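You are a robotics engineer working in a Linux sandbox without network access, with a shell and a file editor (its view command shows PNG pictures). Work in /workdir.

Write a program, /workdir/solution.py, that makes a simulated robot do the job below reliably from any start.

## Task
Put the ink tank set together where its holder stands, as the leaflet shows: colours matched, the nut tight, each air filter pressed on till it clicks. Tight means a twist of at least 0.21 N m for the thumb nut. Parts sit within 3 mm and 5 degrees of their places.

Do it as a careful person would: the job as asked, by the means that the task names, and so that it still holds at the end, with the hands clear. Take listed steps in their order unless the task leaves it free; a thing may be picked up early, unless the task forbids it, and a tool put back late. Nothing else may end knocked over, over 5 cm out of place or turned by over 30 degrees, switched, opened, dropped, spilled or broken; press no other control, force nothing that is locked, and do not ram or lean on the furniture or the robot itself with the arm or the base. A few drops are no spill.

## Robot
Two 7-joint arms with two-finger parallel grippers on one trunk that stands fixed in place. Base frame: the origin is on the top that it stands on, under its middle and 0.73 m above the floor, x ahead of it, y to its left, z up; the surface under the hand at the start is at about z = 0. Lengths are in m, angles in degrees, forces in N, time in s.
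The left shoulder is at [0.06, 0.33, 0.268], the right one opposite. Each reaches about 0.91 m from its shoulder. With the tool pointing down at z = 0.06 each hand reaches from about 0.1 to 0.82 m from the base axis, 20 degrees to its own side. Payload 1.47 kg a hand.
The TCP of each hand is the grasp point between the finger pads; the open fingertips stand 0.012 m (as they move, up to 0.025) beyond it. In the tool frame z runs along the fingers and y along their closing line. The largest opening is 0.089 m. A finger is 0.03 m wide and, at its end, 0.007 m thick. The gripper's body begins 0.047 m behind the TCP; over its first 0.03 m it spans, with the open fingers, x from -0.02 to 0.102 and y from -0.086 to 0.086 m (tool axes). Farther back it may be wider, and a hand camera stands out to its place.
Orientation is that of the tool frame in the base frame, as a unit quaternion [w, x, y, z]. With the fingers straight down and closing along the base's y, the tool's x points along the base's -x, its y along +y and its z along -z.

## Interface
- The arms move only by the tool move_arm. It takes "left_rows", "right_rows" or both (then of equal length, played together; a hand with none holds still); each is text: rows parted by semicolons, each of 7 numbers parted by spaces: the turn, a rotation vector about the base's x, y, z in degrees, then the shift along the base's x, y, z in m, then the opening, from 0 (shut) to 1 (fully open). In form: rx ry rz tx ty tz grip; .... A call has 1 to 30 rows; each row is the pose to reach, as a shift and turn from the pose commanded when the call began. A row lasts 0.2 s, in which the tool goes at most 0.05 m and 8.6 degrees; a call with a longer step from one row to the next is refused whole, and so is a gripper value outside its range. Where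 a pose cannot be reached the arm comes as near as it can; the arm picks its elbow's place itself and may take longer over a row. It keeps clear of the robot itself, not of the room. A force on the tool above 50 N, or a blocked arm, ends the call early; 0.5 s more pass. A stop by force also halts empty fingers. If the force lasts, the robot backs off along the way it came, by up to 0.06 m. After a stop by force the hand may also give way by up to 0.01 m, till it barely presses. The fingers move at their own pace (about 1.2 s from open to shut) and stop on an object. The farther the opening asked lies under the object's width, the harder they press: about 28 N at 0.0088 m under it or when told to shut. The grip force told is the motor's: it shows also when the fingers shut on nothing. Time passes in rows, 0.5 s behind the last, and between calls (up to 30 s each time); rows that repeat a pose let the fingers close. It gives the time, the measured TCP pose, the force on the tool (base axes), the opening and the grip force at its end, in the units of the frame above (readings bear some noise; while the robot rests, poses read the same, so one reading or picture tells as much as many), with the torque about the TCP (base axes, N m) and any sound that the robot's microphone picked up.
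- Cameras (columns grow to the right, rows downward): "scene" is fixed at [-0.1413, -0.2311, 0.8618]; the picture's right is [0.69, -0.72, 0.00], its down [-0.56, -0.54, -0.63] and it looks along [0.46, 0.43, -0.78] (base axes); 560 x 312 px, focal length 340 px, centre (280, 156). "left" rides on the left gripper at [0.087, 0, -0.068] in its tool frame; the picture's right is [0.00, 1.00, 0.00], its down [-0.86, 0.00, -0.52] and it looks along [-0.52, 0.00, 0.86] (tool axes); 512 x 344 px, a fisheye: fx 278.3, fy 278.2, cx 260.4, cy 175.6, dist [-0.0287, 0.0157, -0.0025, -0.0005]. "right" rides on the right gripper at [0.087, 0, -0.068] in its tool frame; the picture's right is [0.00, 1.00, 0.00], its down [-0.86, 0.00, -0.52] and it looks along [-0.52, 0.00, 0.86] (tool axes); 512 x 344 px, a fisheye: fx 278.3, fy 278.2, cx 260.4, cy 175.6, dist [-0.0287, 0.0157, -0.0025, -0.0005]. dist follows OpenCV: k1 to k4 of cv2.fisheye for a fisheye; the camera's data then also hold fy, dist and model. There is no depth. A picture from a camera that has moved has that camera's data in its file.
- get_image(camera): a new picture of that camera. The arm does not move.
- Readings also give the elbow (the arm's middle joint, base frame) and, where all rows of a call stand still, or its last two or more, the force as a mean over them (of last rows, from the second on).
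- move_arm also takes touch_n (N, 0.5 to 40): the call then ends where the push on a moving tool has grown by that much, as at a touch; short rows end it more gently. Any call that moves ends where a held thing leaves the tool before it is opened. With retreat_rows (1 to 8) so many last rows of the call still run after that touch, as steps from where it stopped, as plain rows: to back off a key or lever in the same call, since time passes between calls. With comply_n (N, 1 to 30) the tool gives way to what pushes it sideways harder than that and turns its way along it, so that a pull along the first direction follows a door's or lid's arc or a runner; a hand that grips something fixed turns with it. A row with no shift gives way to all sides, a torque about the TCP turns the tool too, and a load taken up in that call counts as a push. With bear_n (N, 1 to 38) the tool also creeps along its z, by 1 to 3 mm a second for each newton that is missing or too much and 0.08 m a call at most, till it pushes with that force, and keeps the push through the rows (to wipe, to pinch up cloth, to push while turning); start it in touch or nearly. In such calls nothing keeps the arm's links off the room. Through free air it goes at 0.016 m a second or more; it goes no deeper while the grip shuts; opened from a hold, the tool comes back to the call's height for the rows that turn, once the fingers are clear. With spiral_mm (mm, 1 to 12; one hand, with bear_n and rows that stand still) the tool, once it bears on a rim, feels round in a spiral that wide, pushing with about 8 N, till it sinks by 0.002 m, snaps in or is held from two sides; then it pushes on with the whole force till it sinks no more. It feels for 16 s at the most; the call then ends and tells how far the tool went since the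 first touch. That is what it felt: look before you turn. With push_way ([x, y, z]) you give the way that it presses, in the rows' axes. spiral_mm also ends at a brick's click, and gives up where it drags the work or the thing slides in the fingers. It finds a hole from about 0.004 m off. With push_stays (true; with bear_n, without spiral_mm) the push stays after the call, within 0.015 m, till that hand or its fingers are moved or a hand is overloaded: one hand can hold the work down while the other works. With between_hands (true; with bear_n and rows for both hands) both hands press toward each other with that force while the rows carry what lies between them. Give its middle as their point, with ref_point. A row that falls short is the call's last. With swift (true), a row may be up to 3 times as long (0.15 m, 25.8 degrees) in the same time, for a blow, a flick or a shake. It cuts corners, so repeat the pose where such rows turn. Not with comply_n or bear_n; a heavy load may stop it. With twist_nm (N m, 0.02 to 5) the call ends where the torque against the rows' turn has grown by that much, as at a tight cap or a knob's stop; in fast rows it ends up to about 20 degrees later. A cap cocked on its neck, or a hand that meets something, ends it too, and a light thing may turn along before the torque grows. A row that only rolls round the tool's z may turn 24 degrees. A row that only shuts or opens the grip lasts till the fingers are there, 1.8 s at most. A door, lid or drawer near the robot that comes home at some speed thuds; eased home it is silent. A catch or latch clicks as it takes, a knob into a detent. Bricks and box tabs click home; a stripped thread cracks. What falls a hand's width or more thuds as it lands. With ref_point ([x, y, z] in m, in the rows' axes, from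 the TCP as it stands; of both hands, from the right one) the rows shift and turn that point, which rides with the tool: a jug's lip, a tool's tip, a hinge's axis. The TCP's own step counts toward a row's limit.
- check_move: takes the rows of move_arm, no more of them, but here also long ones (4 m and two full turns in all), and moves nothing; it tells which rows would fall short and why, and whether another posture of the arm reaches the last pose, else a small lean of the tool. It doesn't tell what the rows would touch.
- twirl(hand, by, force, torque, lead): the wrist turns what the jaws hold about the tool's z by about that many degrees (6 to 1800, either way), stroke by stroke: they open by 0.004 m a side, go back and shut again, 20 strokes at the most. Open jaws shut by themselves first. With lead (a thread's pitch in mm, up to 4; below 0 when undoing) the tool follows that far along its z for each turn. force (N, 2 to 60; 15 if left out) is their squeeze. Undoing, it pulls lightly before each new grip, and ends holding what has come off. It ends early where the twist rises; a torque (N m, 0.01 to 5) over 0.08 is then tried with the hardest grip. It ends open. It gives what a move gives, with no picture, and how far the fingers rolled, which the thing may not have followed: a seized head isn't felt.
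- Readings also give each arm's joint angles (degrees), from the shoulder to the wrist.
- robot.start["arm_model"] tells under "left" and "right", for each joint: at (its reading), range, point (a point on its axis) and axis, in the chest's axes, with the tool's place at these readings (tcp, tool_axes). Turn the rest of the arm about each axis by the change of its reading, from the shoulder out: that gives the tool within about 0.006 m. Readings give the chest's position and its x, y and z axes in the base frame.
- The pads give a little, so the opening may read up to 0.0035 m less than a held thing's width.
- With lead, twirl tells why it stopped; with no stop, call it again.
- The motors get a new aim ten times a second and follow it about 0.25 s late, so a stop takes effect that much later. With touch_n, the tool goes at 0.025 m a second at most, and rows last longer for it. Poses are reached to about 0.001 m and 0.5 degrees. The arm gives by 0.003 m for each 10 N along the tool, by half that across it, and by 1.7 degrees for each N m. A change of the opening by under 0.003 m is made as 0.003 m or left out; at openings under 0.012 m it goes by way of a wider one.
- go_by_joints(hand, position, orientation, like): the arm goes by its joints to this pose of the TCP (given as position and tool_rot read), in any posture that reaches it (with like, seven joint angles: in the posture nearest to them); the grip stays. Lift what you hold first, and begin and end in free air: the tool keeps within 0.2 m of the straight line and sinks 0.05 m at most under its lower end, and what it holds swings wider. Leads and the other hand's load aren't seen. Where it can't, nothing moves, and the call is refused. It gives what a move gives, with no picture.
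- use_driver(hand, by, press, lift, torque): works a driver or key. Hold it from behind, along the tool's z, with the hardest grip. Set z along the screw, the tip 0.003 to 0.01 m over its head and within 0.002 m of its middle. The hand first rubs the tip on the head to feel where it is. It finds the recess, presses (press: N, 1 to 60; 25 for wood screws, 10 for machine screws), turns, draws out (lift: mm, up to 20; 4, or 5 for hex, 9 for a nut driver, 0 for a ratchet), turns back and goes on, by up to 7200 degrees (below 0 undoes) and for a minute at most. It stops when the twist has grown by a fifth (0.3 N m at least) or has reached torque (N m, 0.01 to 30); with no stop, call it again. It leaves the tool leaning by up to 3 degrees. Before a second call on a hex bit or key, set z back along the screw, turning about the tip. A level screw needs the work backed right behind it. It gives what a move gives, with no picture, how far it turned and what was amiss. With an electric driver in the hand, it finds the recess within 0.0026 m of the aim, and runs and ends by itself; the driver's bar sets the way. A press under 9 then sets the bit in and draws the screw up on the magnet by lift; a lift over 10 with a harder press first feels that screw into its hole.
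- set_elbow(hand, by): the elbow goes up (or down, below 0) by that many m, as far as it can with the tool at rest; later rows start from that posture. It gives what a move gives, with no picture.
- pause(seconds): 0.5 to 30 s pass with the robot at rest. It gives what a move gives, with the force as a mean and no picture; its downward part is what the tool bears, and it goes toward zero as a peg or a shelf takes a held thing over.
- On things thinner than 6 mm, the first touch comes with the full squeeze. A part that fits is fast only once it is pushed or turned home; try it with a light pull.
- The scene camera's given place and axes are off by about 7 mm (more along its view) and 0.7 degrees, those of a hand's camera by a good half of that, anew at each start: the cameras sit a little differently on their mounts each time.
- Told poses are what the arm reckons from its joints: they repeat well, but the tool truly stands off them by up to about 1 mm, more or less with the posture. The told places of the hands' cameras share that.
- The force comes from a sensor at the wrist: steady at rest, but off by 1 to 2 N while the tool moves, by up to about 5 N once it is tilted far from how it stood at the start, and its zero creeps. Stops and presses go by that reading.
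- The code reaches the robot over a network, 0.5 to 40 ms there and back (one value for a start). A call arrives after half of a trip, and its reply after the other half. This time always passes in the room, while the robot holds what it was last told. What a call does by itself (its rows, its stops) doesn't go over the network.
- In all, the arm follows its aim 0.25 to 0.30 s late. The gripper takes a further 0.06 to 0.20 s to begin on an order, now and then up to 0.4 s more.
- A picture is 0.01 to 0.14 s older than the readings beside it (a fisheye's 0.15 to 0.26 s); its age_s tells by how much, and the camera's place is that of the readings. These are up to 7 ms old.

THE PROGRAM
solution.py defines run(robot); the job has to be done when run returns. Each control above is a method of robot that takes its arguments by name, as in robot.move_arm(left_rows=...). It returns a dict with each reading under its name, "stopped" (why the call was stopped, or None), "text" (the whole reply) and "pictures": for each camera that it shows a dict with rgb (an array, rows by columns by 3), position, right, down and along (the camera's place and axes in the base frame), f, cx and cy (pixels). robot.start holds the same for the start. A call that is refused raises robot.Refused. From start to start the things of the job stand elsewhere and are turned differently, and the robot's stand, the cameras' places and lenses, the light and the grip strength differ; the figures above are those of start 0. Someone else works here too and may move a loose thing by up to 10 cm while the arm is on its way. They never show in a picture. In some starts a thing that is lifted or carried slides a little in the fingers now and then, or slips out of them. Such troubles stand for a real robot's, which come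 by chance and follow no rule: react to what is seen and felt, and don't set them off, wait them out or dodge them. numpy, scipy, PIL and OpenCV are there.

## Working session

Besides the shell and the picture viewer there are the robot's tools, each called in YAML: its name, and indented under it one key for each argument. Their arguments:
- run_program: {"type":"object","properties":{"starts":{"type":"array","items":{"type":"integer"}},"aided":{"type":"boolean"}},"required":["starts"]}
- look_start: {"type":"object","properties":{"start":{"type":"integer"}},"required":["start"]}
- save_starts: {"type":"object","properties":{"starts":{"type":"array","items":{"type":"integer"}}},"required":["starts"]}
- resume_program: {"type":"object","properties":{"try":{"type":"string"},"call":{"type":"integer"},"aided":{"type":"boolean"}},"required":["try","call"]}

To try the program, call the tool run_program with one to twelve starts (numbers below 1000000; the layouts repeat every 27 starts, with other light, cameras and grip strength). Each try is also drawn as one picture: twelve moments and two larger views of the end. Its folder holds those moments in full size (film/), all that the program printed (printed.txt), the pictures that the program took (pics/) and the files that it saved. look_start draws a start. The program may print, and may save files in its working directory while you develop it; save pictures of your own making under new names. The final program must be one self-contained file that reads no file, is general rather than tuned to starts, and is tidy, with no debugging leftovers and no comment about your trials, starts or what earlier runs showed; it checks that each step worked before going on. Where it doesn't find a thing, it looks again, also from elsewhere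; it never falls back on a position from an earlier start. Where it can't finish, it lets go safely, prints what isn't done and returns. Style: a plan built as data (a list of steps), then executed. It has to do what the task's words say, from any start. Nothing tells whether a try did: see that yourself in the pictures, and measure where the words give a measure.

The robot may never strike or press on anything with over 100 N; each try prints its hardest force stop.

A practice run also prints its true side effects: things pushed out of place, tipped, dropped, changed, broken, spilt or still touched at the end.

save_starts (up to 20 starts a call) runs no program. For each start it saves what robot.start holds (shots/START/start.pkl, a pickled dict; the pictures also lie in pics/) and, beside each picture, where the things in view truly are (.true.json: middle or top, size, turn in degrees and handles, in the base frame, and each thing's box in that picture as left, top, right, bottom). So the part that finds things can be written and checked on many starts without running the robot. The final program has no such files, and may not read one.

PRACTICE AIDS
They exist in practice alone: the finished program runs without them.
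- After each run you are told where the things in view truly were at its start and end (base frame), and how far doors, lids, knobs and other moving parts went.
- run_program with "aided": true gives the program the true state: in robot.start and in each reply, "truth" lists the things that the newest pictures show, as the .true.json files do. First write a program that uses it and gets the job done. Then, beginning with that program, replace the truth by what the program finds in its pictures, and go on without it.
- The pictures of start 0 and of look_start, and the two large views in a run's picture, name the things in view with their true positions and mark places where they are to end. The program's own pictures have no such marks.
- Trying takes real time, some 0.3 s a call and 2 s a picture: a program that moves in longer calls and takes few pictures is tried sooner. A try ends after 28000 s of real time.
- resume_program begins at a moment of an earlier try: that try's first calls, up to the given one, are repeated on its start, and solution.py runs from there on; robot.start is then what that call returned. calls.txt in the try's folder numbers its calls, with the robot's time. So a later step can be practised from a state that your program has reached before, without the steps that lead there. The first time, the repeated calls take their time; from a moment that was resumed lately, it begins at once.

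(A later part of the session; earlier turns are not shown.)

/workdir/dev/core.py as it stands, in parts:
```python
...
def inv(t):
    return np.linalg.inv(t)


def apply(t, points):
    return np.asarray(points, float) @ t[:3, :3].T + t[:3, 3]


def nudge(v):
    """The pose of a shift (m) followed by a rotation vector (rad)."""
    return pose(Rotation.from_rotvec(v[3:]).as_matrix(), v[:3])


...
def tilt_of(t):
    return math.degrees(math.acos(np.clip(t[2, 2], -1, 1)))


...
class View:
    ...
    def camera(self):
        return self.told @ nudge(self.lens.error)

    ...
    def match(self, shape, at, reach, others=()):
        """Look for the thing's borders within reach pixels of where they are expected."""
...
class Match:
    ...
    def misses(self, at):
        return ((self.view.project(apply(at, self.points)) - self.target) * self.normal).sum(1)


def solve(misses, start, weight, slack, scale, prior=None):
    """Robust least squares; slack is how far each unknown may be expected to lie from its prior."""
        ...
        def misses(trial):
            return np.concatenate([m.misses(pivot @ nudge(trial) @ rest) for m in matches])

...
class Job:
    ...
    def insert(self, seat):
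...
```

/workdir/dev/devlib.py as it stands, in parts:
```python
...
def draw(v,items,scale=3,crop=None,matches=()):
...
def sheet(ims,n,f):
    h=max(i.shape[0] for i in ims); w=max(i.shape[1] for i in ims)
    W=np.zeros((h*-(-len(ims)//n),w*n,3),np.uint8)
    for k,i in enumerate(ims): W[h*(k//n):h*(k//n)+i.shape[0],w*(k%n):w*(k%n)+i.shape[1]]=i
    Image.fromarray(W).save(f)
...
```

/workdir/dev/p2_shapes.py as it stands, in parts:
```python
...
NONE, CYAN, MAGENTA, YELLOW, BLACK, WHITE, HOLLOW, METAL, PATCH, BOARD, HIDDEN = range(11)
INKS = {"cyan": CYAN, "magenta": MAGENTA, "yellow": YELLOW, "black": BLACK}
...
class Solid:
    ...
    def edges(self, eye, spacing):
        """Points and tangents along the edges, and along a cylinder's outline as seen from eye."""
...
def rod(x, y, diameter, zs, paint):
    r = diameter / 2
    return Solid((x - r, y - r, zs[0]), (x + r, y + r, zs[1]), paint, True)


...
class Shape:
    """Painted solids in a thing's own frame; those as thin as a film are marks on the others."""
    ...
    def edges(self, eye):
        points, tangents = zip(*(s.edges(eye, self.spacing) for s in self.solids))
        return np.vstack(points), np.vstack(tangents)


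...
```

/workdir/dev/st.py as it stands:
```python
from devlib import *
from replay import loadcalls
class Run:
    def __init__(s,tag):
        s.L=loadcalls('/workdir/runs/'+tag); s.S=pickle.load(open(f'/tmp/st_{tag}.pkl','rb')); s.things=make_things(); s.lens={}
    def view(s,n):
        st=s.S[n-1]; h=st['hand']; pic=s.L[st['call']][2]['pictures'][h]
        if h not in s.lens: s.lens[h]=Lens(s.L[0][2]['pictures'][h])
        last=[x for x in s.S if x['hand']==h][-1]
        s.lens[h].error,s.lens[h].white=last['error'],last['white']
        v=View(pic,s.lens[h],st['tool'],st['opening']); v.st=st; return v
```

View /tmp/a.png

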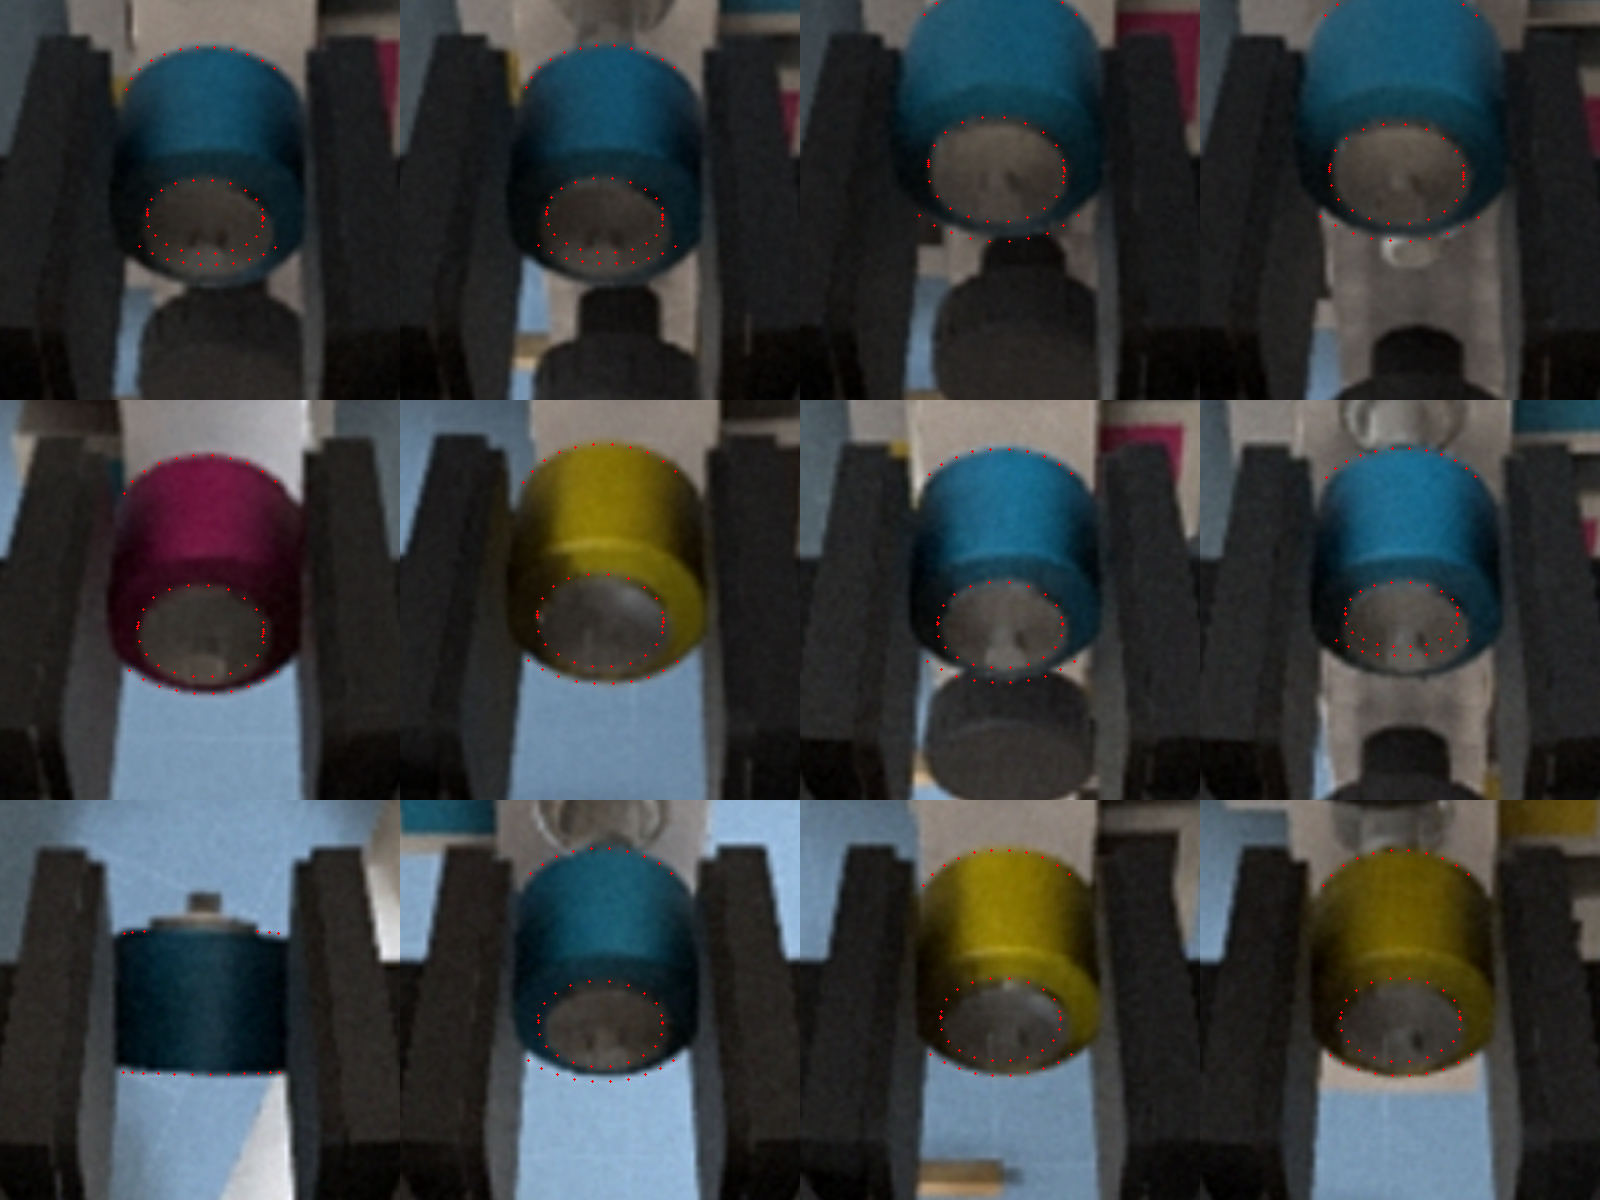

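```bash
cd /workdir; python - <<'EOF'
import json
T=json.load(open('shots/0/pics/000_scene.true.json'))
print({k:v for k,v in T.items() if k!='things'})
for t in T['things']:
    if any(w in t['name'] for w in ('cyan','nut','bar','holder','black ink')): print(t)
EOF
cat dev/fitdims2.py | head -50
```

```text
{'time_s': 0.0}
{'name': 'cyan ink tank', 'centre': [0.392, 0.107, 0.059], 'size': [0.034, 0.05, 0.1], 'yaw': -162.0, 'tilt': 0, 'foot_top_z': [0.009, 0.109], 'box': [309, 154, 331, 183]}
{'name': 'black ink tank', 'centre': [0.305, 0.611, 0.017], 'size': [0.034, 0.05, 0.1], 'yaw': 105.0, 'tilt': 90, 'foot_top_z': [0.0, 0.034], 'box': [186, 101, 208, 125]}
{'name': 'clamp bar', 'centre': [0.232, -0.065, 0.026], 'size': [0.194, 0.028, 0.01], 'yaw': -90.0, 'tilt': 0, 'foot_top_z': [0.021, 0.031], 'box': [300, 218, 364, 275]}
{'name': 'cyan air filter', 'centre': [0.29, -0.129, 0.02], 'size': [0.021, 0.021, 0.021], 'yaw': 146.0, 'tilt': 0, 'foot_top_z': [0.009, 0.03], 'box': [358, 243, 368, 253]}
{'name': 'thumb nut', 'centre': [0.305, 0.01, 0.023], 'size': [0.03, 0.03, 0.028], 'yaw': -180.0, 'tilt': 0, 'foot_top_z': [0.009, 0.037], 'box': [321, 204, 332, 216]}
{'name': 'tank holder', 'centre': [0.262, 0.175, 0.064], 'size': [0.212, 0.088, 0.11], 'yaw': -90.0, 'tilt': 0, 'foot_top_z': [0.009, 0.12], 'box': [239, 156, 310, 220]}
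from fitdims import *
D.update({'h_top': 0.0366, 'h_x0': -0.02142, 'h_x1': 0.04474, 'h_y': 0.10316, 'p_x0': -0.01403, 'p_x1': 0.0373, 'p_w': 0.03534, 'p_in': 0.03606, 'p_out': 0.07808, 'pa_x0': -0.03723, 'pa_x1': -0.02557, 'pa_w': 0.02773, 'fa_z0': 0.0155, 'fa_z1': 0.031, 'fa_w': 0.02797, 'pl_x0': -0.04009,'pl_z':0.009,'b_out':0.078})
errs=pickle.load(open('errs.pkl','rb'))
groups=[]
for s in (0,4,7,8,11,13,14,15,16,17,24,26):
    V,lens=loadviews(f'../runs/006_start{s}/log.pkl'); T=truth(s); c=T['tank holder']['centre']
    if s==0:
        for e in pickle.load(open('../runs/004_start0/log.pkl','rb'))[11:31]:
            v=View(e['pic'],lens['right'],toolof(e['read'],'right'),0.0888); v.hand='right'; v.tag='close'; V.append(v)
    for h in lens:
        vs=[v for v in V if v.hand==h]
        for v in vs: v.like=None
        lens[h].error=errs[s,h]-0.005*np.array([0,-.52,.86,0,0,0])
        items=[dict(kind='holder',ink=0,at=shift(c[0]-0.0036,c[1],0.009),views=vs,slack=[.01,.01,.0001,.0001,.0001,.03])]
        for n,t in T.items():
            if t['tilt']!=0: continue
            kind='tank' if 'ink' in n else 'filter' if 'filter' in n else 'nut' if 'nut' in n else 'bar' if 'bar' in n else None
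            if not kind: continue
            at=pose(turn(Z,t['yaw']+90),[*t['centre'][:2],t['foot_top_z'][0]])
            near=[v for v in vs if np.linalg.norm(v.camera[:3,3]-t['centre'])<0.3]
            if s==0 and n in('magenta ink tank',): near=[v for v in near if v.tag!='close']
            if near: items.append(dict(name=n,kind=kind,ink=INKS.get(n.split()[0],0),at=at,views=near,slack=[.002,.002,.00002,.0001,.0001,.01]))
        groups.append(dict(s=s,h=h,lens=lens[h],items=items))
keys=[k for k in D if k not in ('stud_d','stud_z','pl_x1','pl_y','t_nz')]
for reach in (4,): step(groups,D,[],reach)
for reach in (4,3,2,2,2): step(groups,D,keys,reach)
print({k:round(float(D[k]),5) for k in D})
E=np.array([g['lens'].error for g in groups])*1000; print('mean',E.mean(0),'std',E.std(0))
g=groups[1]; print(g['lens'].error*1000)
pickle.dump(({(g['s'],g['h']):g['lens'].error for g in groups},D),open('errs2.pkl','wb'))
ims=[]
for it in g['items']:
    at=it['at']@nudge(it['x']); sh=mk(it['kind'],it['ink'],D)
    print(it.get('name'),it['x']*1000)
    if it.get('name') in('cyan ink tank','thumb nut','yellow air filter','clamp bar'):
        o=np.argsort([np.linalg.norm(v.camera[:3,3]-apply(at,sh.middle)) for v in it['views']])[:4]
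        ims+=[draw(it['views'][i],[(sh,at)],{'tank':2,'bar':2}.get(it['kind'],5),(apply(at,sh.middle),(400,340)),[it['m'][i]]) for i in o]
sheet(ims,4,'/tmp/m0.png')
```

```bash
cd /workdir/dev; cat > /tmp/a.py <<'EOF'
import sys; sys.path.insert(0,'/workdir/dev')
from st import *
ims=[]
def gam(im): return np.uint8(255*(im/255.)**0.6)
for tag,ns,name in (('012_start3',(91,92,104,105,113,122),'cyan filter'),('012_start0',(108,119,122,),None),('012_start0',(79,80,82),'thumb nut')):
    R=Run(tag)
    for n in ns:
        v=R.view(n); nm=name or ('magenta filter' if n==108 else 'yellow filter')
        if tag=='012_start3' and n==122: nm='magenta filter'
        t=R.things[nm]; at=v.tool@v.st['held'] if v.st['load']==nm else v.st['things'][nm]
        d=np.linalg.norm(v.camera[:3,3]-at[:3,3]); sc=int(round(d*(42 if 'filter' in nm else 28)))
        ims.append(gam(draw(v,[(t.shape,at)],sc,(apply(at,t.shape.middle),(400,400)))))
sheet(ims,4,'/tmp/a.png')
EOF
python /tmp/a.py
```

```text
(no output)
```

View /tmp/a.png

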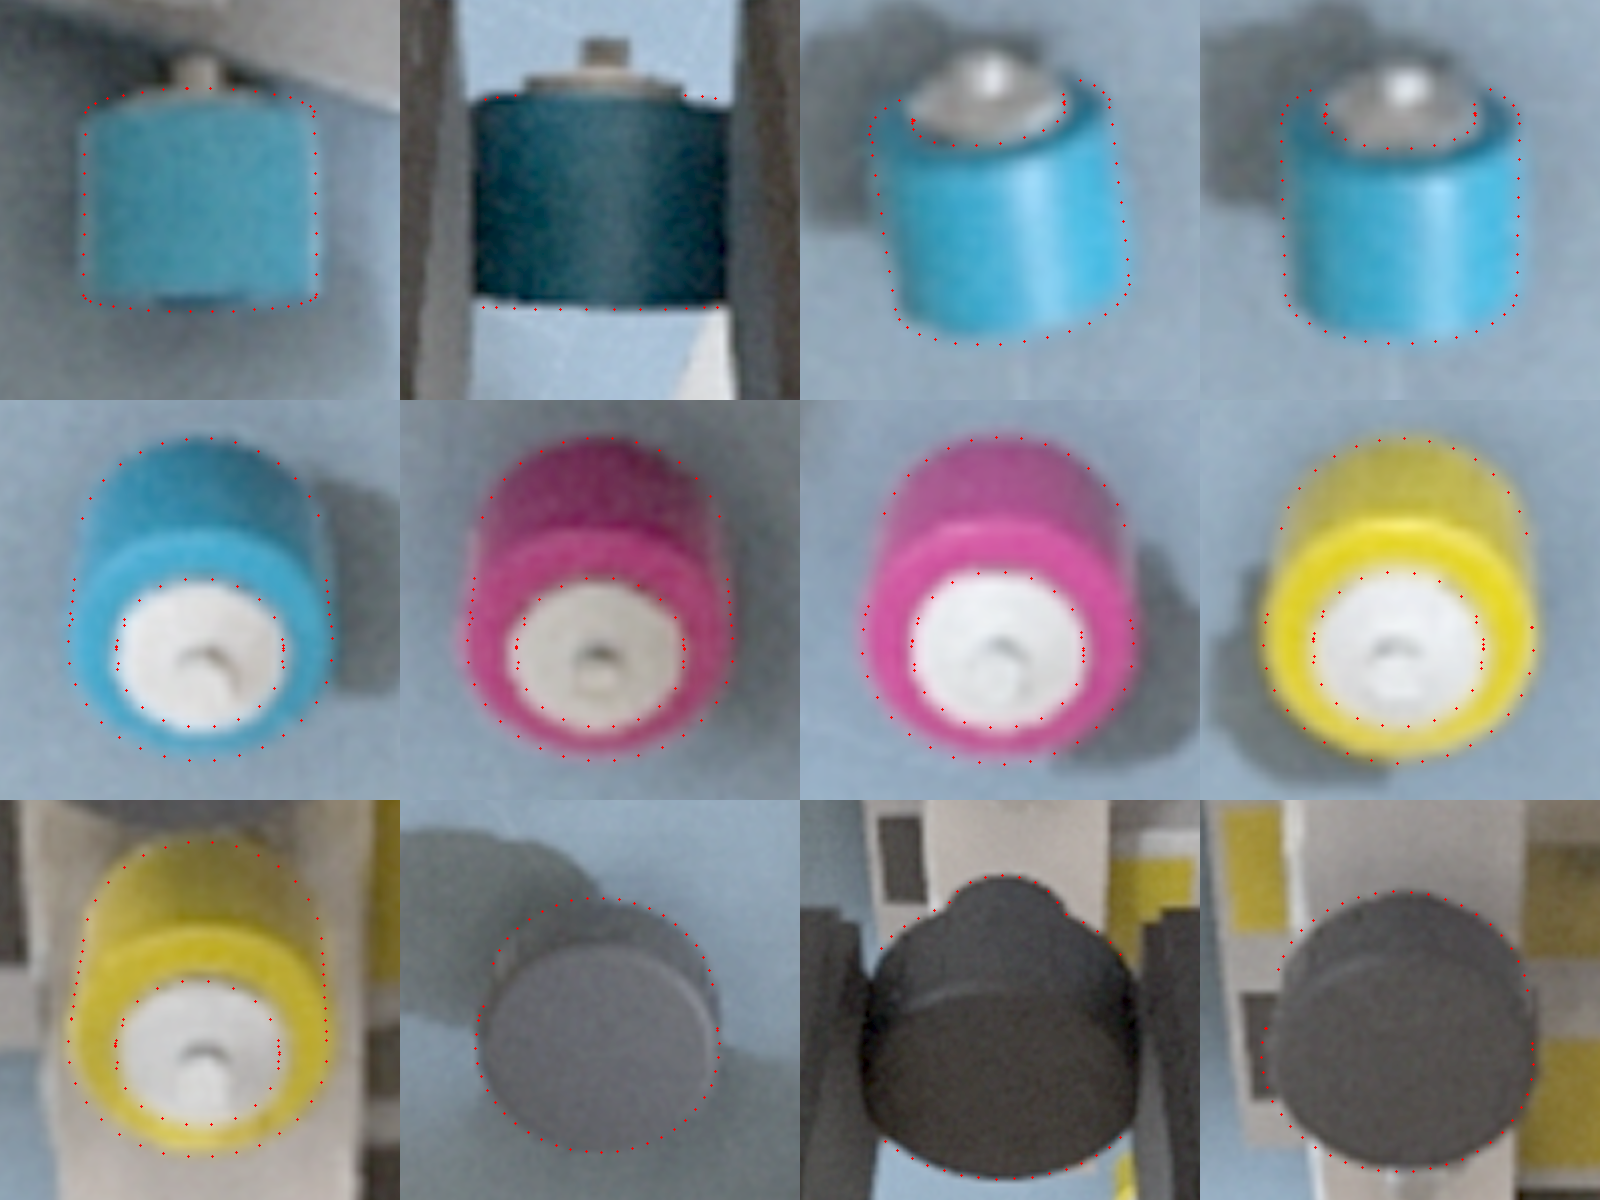

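```bash
cd /workdir/dev; cat fitdims.py dims.py | cut -c1-260
```

```text
from devlib import *
from dims import *
from scipy.spatial import cKDTree
import sys
# groups: list of dict(lens, items=[dict(kind,ink,at,views,slack)])
def step(groups,D,keys,reach,verbose=False):
    nk=len(keys); Hd=np.eye(nk)/0.004**2; gd=np.zeros(nk); blocks=[]; allr=[]
    shapes={}
    def shp(kind,ink,k=None):
        if (kind,ink,k) not in shapes:
            d=dict(D)
            if k: d[k]+=2e-6
            shapes[kind,ink,k]=mk(kind,ink,d)
        return shapes[kind,ink,k]
    for g in groups:
        n=6+6*len(g['items']); H=np.zeros((n+nk,n+nk)); b=np.zeros(n+nk); lens=g['lens']
        sl=np.r_[[0.004]*3,[0.008]*3]; H[:6,:6]+=np.diag(1/sl**2); b[:6]+=lens.error/sl**2
        for ii,it in enumerate(g['items']):
            sh=shp(it['kind'],it['ink']); o=6+6*ii
            it.setdefault('x',np.zeros(6)); sl=np.array(it['slack'])
            H[o:o+6,o:o+6]+=np.diag(1/sl**2); b[o:o+6]+=it['x']/sl**2
            at=it['at']@nudge(it['x']); it['m']=[]
            for v in it['views']:
                m=v.match(sh,at,reach); it['m'].append(m)
                if len(m.points)<5: continue
                r=m.misses(at); J=np.zeros((len(r),n+nk))
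                for k in range(6):
                    lens.error[k]+=1e-6; J[:,k]=(m.misses(at)-r)/1e-6; lens.error[k]-=1e-6
                    J[:,o+k]=(m.misses(it['at']@nudge(it['x']+1e-6*np.eye(6)[k]))-r)/1e-6
                eye=apply(inv(at),v.camera[:3,3]); idx=cKDTree(sh.edges(eye)[0]).query(m.points)[1]; P=m.points
                for k,key in enumerate(keys):
                    if key[0] not in {'holder':'hpfs','tank':'t','filter':'f','nut':'n','bar':'b'}[it['kind']]: continue
                    E=shp(it['kind'],it['ink'],key).edges(eye)[0]
                    if len(E)!=len(sh.edges(eye)[0]): continue
                    m.points=E[idx]; J[:,n+k]=(m.misses(at)-r)/2e-6; m.points=P
                w=m.weight/(1+(r/max(0.4,reach/4))**2)
                H+=J.T@(w[:,None]*J); b+=J.T@(w*r); allr.append(r)
        Hi=np.linalg.inv(H[:n,:n]); B=H[:n,n:]
        Hd+=H[n:,n:]-B.T@Hi@B; gd+=b[n:]-B.T@Hi@b[:n]; blocks.append((Hi,B,b[:n]))
    dd=-np.linalg.solve(Hd,gd) if nk else np.zeros(0)
    for g,(Hi,B,b) in zip(groups,blocks):
        dx=-Hi@(b+B@dd); g['lens'].error+=dx[:6]
        for ii,it in enumerate(g['items']): it['x']+=dx[6+6*ii:12+6*ii]
    for k,d in zip(keys,dd): D[k]+=d
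    r=np.concatenate(allr); print('reach',reach,'n',len(r),'median|r|',np.median(np.abs(r)).round(3))
if __name__=='__main__':
    groups=[]
    for s in (0,4,7,8,11,13,14,15,16,17,24,26):
        V,lens=loadviews(f'../runs/006_start{s}/log.pkl'); c=truth(s).get('tank holder')['centre']
        for h in lens:
            vs=[v for v in V if v.hand==h]
            for v in vs: v.like=None
            groups.append(dict(s=s,h=h,lens=lens[h],items=[dict(kind='holder',ink=0,at=shift(c[0]-0.004,c[1],0.009),views=vs,slack=[.01,.01,.001,.001,.001,.03])]))
    keys='h_top h_x0 h_x1 h_y p_x0 p_x1 p_w p_in p_out pa_x0 pa_x1 pa_w fa_z0 fa_z1 fa_w stud_d pl_x0'.split()
    for reach in (10,8,5): step(groups,D,[],reach)
    for reach in (4,3,2,2): step(groups,D,keys,reach)
    print({k:round(float(D[k]),5) for k in keys})
    for g in groups: print(g['s'],g['h'],g['lens'].error*1000,(g['items'][0]['at']@nudge(g['items'][0]['x']))[:3,3]*1000,np.degrees(g['items'][0]['x'][5]).round(2))
    g=groups[1]; it=g['items'][0]; at=it['at']@nudge(it['x'])
    sheet([draw(it['views'][i],[(mk('holder',0,D),at)],3,(at[:3,3]+[0,0,.03],(900,700)),[it['m'][i]]) for i in (3,4,5,6)],2,'/tmp/m0.png')
    pickle.dump({(g['s'],g['h']):g['lens'].error for g in groups},open('errs.pkl','wb'))
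D=dict(
 h_top=0.041,h_x0=-0.022,h_x1=0.042,h_y=0.100,p_x0=-0.015,p_x1=0.035,p_w=0.0345,p_in=0.036,p_out=0.077,
 pl_z=0.004,pl_x0=-0.040,pl_x1=0.048,pl_y=0.106,pa_x0=-0.037,pa_x1=-0.025,pa_w=0.028,fa_z0=0.015,fa_z1=0.035,fa_w=0.028,stud_d=0.006,stud_z=0.111,
 t_l=0.05,t_w=0.034,t_body=0.066,t_lid=0.079,t_sx=-0.010,t_cd=0.0135,t_cz=0.091,t_nd=0.008,t_nz=0.1,t_px0=0.004,t_px1=0.02,t_pw=0.024,t_lw=0.028,t_lz0=0.036,t_lz1=0.064,
 f_d=0.021,f_h=0.0185,f_cd=0.014,f_cz=0.020, n_d=0.03,n_z0=0.013,n_z1=0.028,n_bd=0.013,
 b_l=0.194,b_w=0.028,b_h=0.01,b_in=0.036,b_out=0.077,b_hd=0.015,b_cd=0.0075)
def mk(kind,ink,d):
    from core import Shape,box,rod,around,FILM,WHITE,HOLLOW,METAL,BLACK,CYAN,MAGENTA,YELLOW
    class A: pass
    a=A(); a.__dict__.update(d)
    if kind=='holder':
        s=[box((a.h_x0,a.h_x1),(-a.h_y,a.h_y),(a.pl_z,a.h_top),WHITE),box((a.pl_x0,a.pl_x1),(-a.pl_y,a.pl_y),(0,a.pl_z),METAL),rod(0,0,a.stud_d,(a.h_top,a.stud_z),METAL)]
        for y,c in zip((a.p_out,a.p_in,-a.p_in,-a.p_out),(CYAN,MAGENTA,YELLOW,BLACK)):
            s+=[box((a.p_x0,a.p_x1),around(y,a.p_w),around(a.h_top,FILM),HOLLOW),box((a.pa_x0,a.pa_x1),around(y,a.pa_w),around(a.pl_z,FILM),c),box(around(a.h_x0,FILM),around(y,a.fa_w),(a.fa_z0,a.fa_z1),c)]
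        return Shape(s,0.004)
    if kind=='tank':
        return Shape([box(around(0,a.t_l),around(0,a.t_w),(0,a.t_body),ink),box(around(0,a.t_l),around(0,a.t_w),(a.t_body,a.t_lid),WHITE),rod(a.t_sx,0,a.t_cd,(a.t_lid,a.t_cz),WHITE),rod(a.t_sx,0,a.t_nd,(a.t_cz,a.t_nz),WHITE),
           box((a.t_px0,a.t_px1),around(0,a.t_pw),around(a.t_lid,FILM),ink),box(around(-a.t_l/2,FILM),around(0,a.t_lw),(a.t_lz0,a.t_lz1),WHITE)])
    if kind=='filter':
        return Shape([rod(0,0,a.f_d,(0,a.f_h),ink),rod(0,0,a.f_cd,(a.f_h,a.f_cz),WHITE)],0.002)
    if kind=='nut':
        return Shape([rod(0,0,a.n_d,(a.n_z0,a.n_z1),BLACK),rod(0,0,a.n_bd,(0,a.n_z0),BLACK)],0.002)
    if kind=='bar':
        return Shape([box(around(0,a.b_w),around(0,a.b_l),(0,a.b_h),METAL),rod(0,0,a.b_cd,around(a.b_h,FILM),HOLLOW)]+[rod(0,y,a.b_hd,around(a.b_h,FILM),HOLLOW) for y in (a.b_out,a.b_in,-a.b_in,-a.b_out)],0.003)
```

```bash
cd /workdir/dev; cat > fitdims3.py <<'EOF'
from st import *
from scipy.spatial import cKDTree
D=dict(f_d=0.0206,f_z0=0.0,f_h=0.0163,f_cd=0.0135,f_cz=0.018,n_d=0.0298,n_z0=0.0145,n_z1=0.027,n_bd=0.014,n_b0=0.0)
def mk(name,d):
    if 'filter' in name:
        return Shape([rod(0,0,d['f_d'],(d['f_z0'],d['f_h']),INKS[name.split()[0]]),rod(0,0,d['f_cd'],(d['f_h'],d['f_cz']),WHITE),rod(0,0,0.0038,(d['f_cz'],0.021),WHITE)],0.002)
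    return Shape([rod(0,0,d['n_d'],(d['n_z0'],d['n_z1']),BLACK),rod(0,0,d['n_bd'],(d['n_b0'],d['n_z0']),BLACK)],0.002)
items=[]
for tag in sys.argv[1:] if (sys:=__import__('sys')) else 0:
    R=Run(tag); S=R.S
    for k,st in enumerate(S):
        nm=st['load']
        if nm and ('filter' in nm or 'nut' in nm):
            if S[k-1]['load']!=nm:
                h0=st['before']; at=S[k-1]['things'][nm]
                if tilt_of(at)<5:
                    items.append(dict(tag=tag,n=k,name=nm,at=at,views=[R.view(k),R.view(k-1)],slack=[.001,.001,.0001,.001,.001,.001],x=np.zeros(6),hand=0))
            if abs(h0[2,2])>0.95:
                v=R.view(k+1); v.riders=[]
                items.append(dict(tag=tag,n=k+1,name=nm,at=v.tool@h0,views=[v],slack=[.0005,.0005,.0003,.001,.001,.001],x=np.zeros(6),hand=1))
def step(keys,reach,use):
    nk=len(keys); Hd=np.eye(nk)/0.002**2; gd=np.zeros(nk); blocks=[]
    for it in items:
        sh=mk(it['name'],D); H=np.zeros((6+nk,6+nk)); b=np.zeros(6+nk); sl=np.array(it['slack']); H[:6,:6]+=np.diag(1/sl**2); b[:6]+=it['x']/sl**2
        at=it['at']@nudge(it['x']); it['m']=[]; it['share']=[]
        for v in it['views']:
            m=v.match(sh,at,reach); it['m'].append(m)
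            if len(m.points)<5: continue
            r=m.misses(at); J=np.zeros((len(r),6+nk)); it['share'].append(m.weight[np.abs(r)<1].sum()/m.expected)
            for k in range(6): J[:,k]=(m.misses(it['at']@nudge(it['x']+1e-6*np.eye(6)[k]))-r)/1e-6
            eye=apply(inv(at),v.camera[:3,3]); idx=cKDTree(sh.edges(eye)[0]).query(m.points)[1]; P=m.points
            for k,key in enumerate(keys):
                E=mk(it['name'],dict(D,**{key:D[key]+2e-6})).edges(eye)[0]
                if len(E)!=len(sh.edges(eye)[0]): continue
                m.points=E[idx]; J[:,6+k]=(m.misses(at)-r)/2e-6; m.points=P
            w=0.3*m.weight/(1+(r/max(0.5,reach/4))**2); H+=J.T@(w[:,None]*J); b+=J.T@(w*r)
        Hi=np.linalg.inv(H[:6,:6]); B=H[:6,6:]
        if it['hand'] in use: Hd+=H[6:,6:]-B.T@Hi@B; gd+=b[6:]-B.T@Hi@b[:6]
        blocks.append((Hi,B,b[:6]))
    dd=-np.linalg.solve(Hd,gd) if nk else np.zeros(0)
    for it,(Hi,B,b) in zip(items,blocks): it['x']-=Hi@(b+B@dd)
    for k,d in zip(keys,dd): D[k]+=d
for use in ((0,),(1,),(0,1)):
    for reach in (4,3): step([],reach,use)
    for reach in (3,3,2,2,2): step(list(D),reach,use)
    print(use,{k:round(float(D[k])*1000,2) for k in D})
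for it in items:
    if it['hand']: print(it['tag'],it['n'],it['name'],(it['x'][:3]*1000).round(1),np.round(it['share'],2))
hs=[it for it in items if it['hand']][::3][:12]
def gam(im): return np.uint8(255*(im/255.)**0.6)
sheet([gam(draw(it['views'][0],[(mk(it['name'],D),it['at']@nudge(it['x']))],5 if 'filter' in it['name'] else 4,(apply(it['at'],[0,0,.012]),(360,360)),it['m'])) for it in hs],4,'/tmp/a.png')
EOF
python fitdims3.py 012_start0 012_start3 012_start9
```

```text
(0,) {'f_d': 20.38, 'f_z0': -0.27, 'f_h': 16.23, 'f_cd': 12.95, 'f_cz': 17.94, 'n_d': 30.15, 'n_z0': 16.21, 'n_z1': 26.59, 'n_bd': 14.0, 'n_b0': 0.0}
(1,) {'f_d': 20.26, 'f_z0': -0.23, 'f_h': 16.24, 'f_cd': 12.9, 'f_cz': 18.02, 'n_d': 29.49, 'n_z0': 14.63, 'n_z1': 27.07, 'n_bd': 15.85, 'n_b0': -0.03}
(0, 1) {'f_d': 20.31, 'f_z0': -0.22, 'f_h': 16.25, 'f_cd': 12.92, 'f_cz': 18.0, 'n_d': 29.59, 'n_z0': 14.79, 'n_z1': 27.02, 'n_bd': 15.92, 'n_b0': 0.03}
012_start0 80 thumb nut [ 0.2  0.2 -0. ] [0.93]
012_start0 81 thumb nut [ 0.4  0.1 -0. ] [0.9]
012_start0 89 cyan filter [ 0.6 -0.5  0.2] [0.6]
012_start0 90 cyan filter [ 0.4 -0.5  0.1] [0.64]
012_start0 100 cyan filter [-0.1 -0.2 -0. ] [0.62]
012_start0 101 cyan filter [-0.4 -0.   0. ] [0.64]
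012_start0 109 magenta filter [ 0.4 -0.3  0. ] [0.85]
012_start0 110 magenta filter [ 0.2 -0.3  0.1] [0.91]
012_start0 120 yellow filter [ 0.5 -0.1  0. ] [0.72]
012_start0 121 yellow filter [ 0.4 -0.1  0.1] [0.68]
012_start0 129 black filter [ 0.2 -0.1 -0. ] [0.82]
012_start0 130 black filter [ 0.3  0.2 -0.1] [0.82]
012_start3 72 thumb nut [ 0.2 -0.  -0. ] [0.89]
012_start3 73 thumb nut [ 0.3 -0.2  0.1] [0.94]
012_start3 81 cyan filter [ 0.4  0.4 -0.1] [0.66]
012_start3 82 cyan filter [ 0.5  0.4 -0.1] [0.61]
012_start3 114 cyan filter [ 0.2  0.4 -0.2] [0.74]
012_start3 115 cyan filter [ 0.5  0.4 -0.2] [0.59]
012_start3 123 magenta filter [ 0.3 -0.4  0.1] [0.77]
012_start3 124 magenta filter [ 0.  -0.5  0.2] [0.76]
012_start3 132 yellow filter [ 0.6  0.1 -0. ] [0.66]
012_start3 133 yellow filter [0.2 0.  0. ] [0.62]
012_start9 59 thumb nut [ 0.1 -0.1 -0. ] [0.93]
012_start9 60 thumb nut [-0.2  0.  -0. ] [0.93]
012_start9 68 cyan filter [ 0.1  0.4 -0.1] [0.82]
012_start9 69 cyan filter [ 0.1  0.3 -0.1] [0.79]
012_start9 77 magenta filter [ 0.1 -0.3  0.1] [0.76]
012_start9 78 magenta filter [-0.1 -0.6  0.2] [0.66]
012_start9 86 yellow filter [-0.   0.6 -0.2] [0.68]
012_start9 87 yellow filter [ 0.1  0.5 -0.2] [0.76]
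012_start9 95 black filter [ 0.2 -0.5  0.2] [0.82]
012_start9 96 black filter [ 0.1 -0.3  0.1] [0.78]
```

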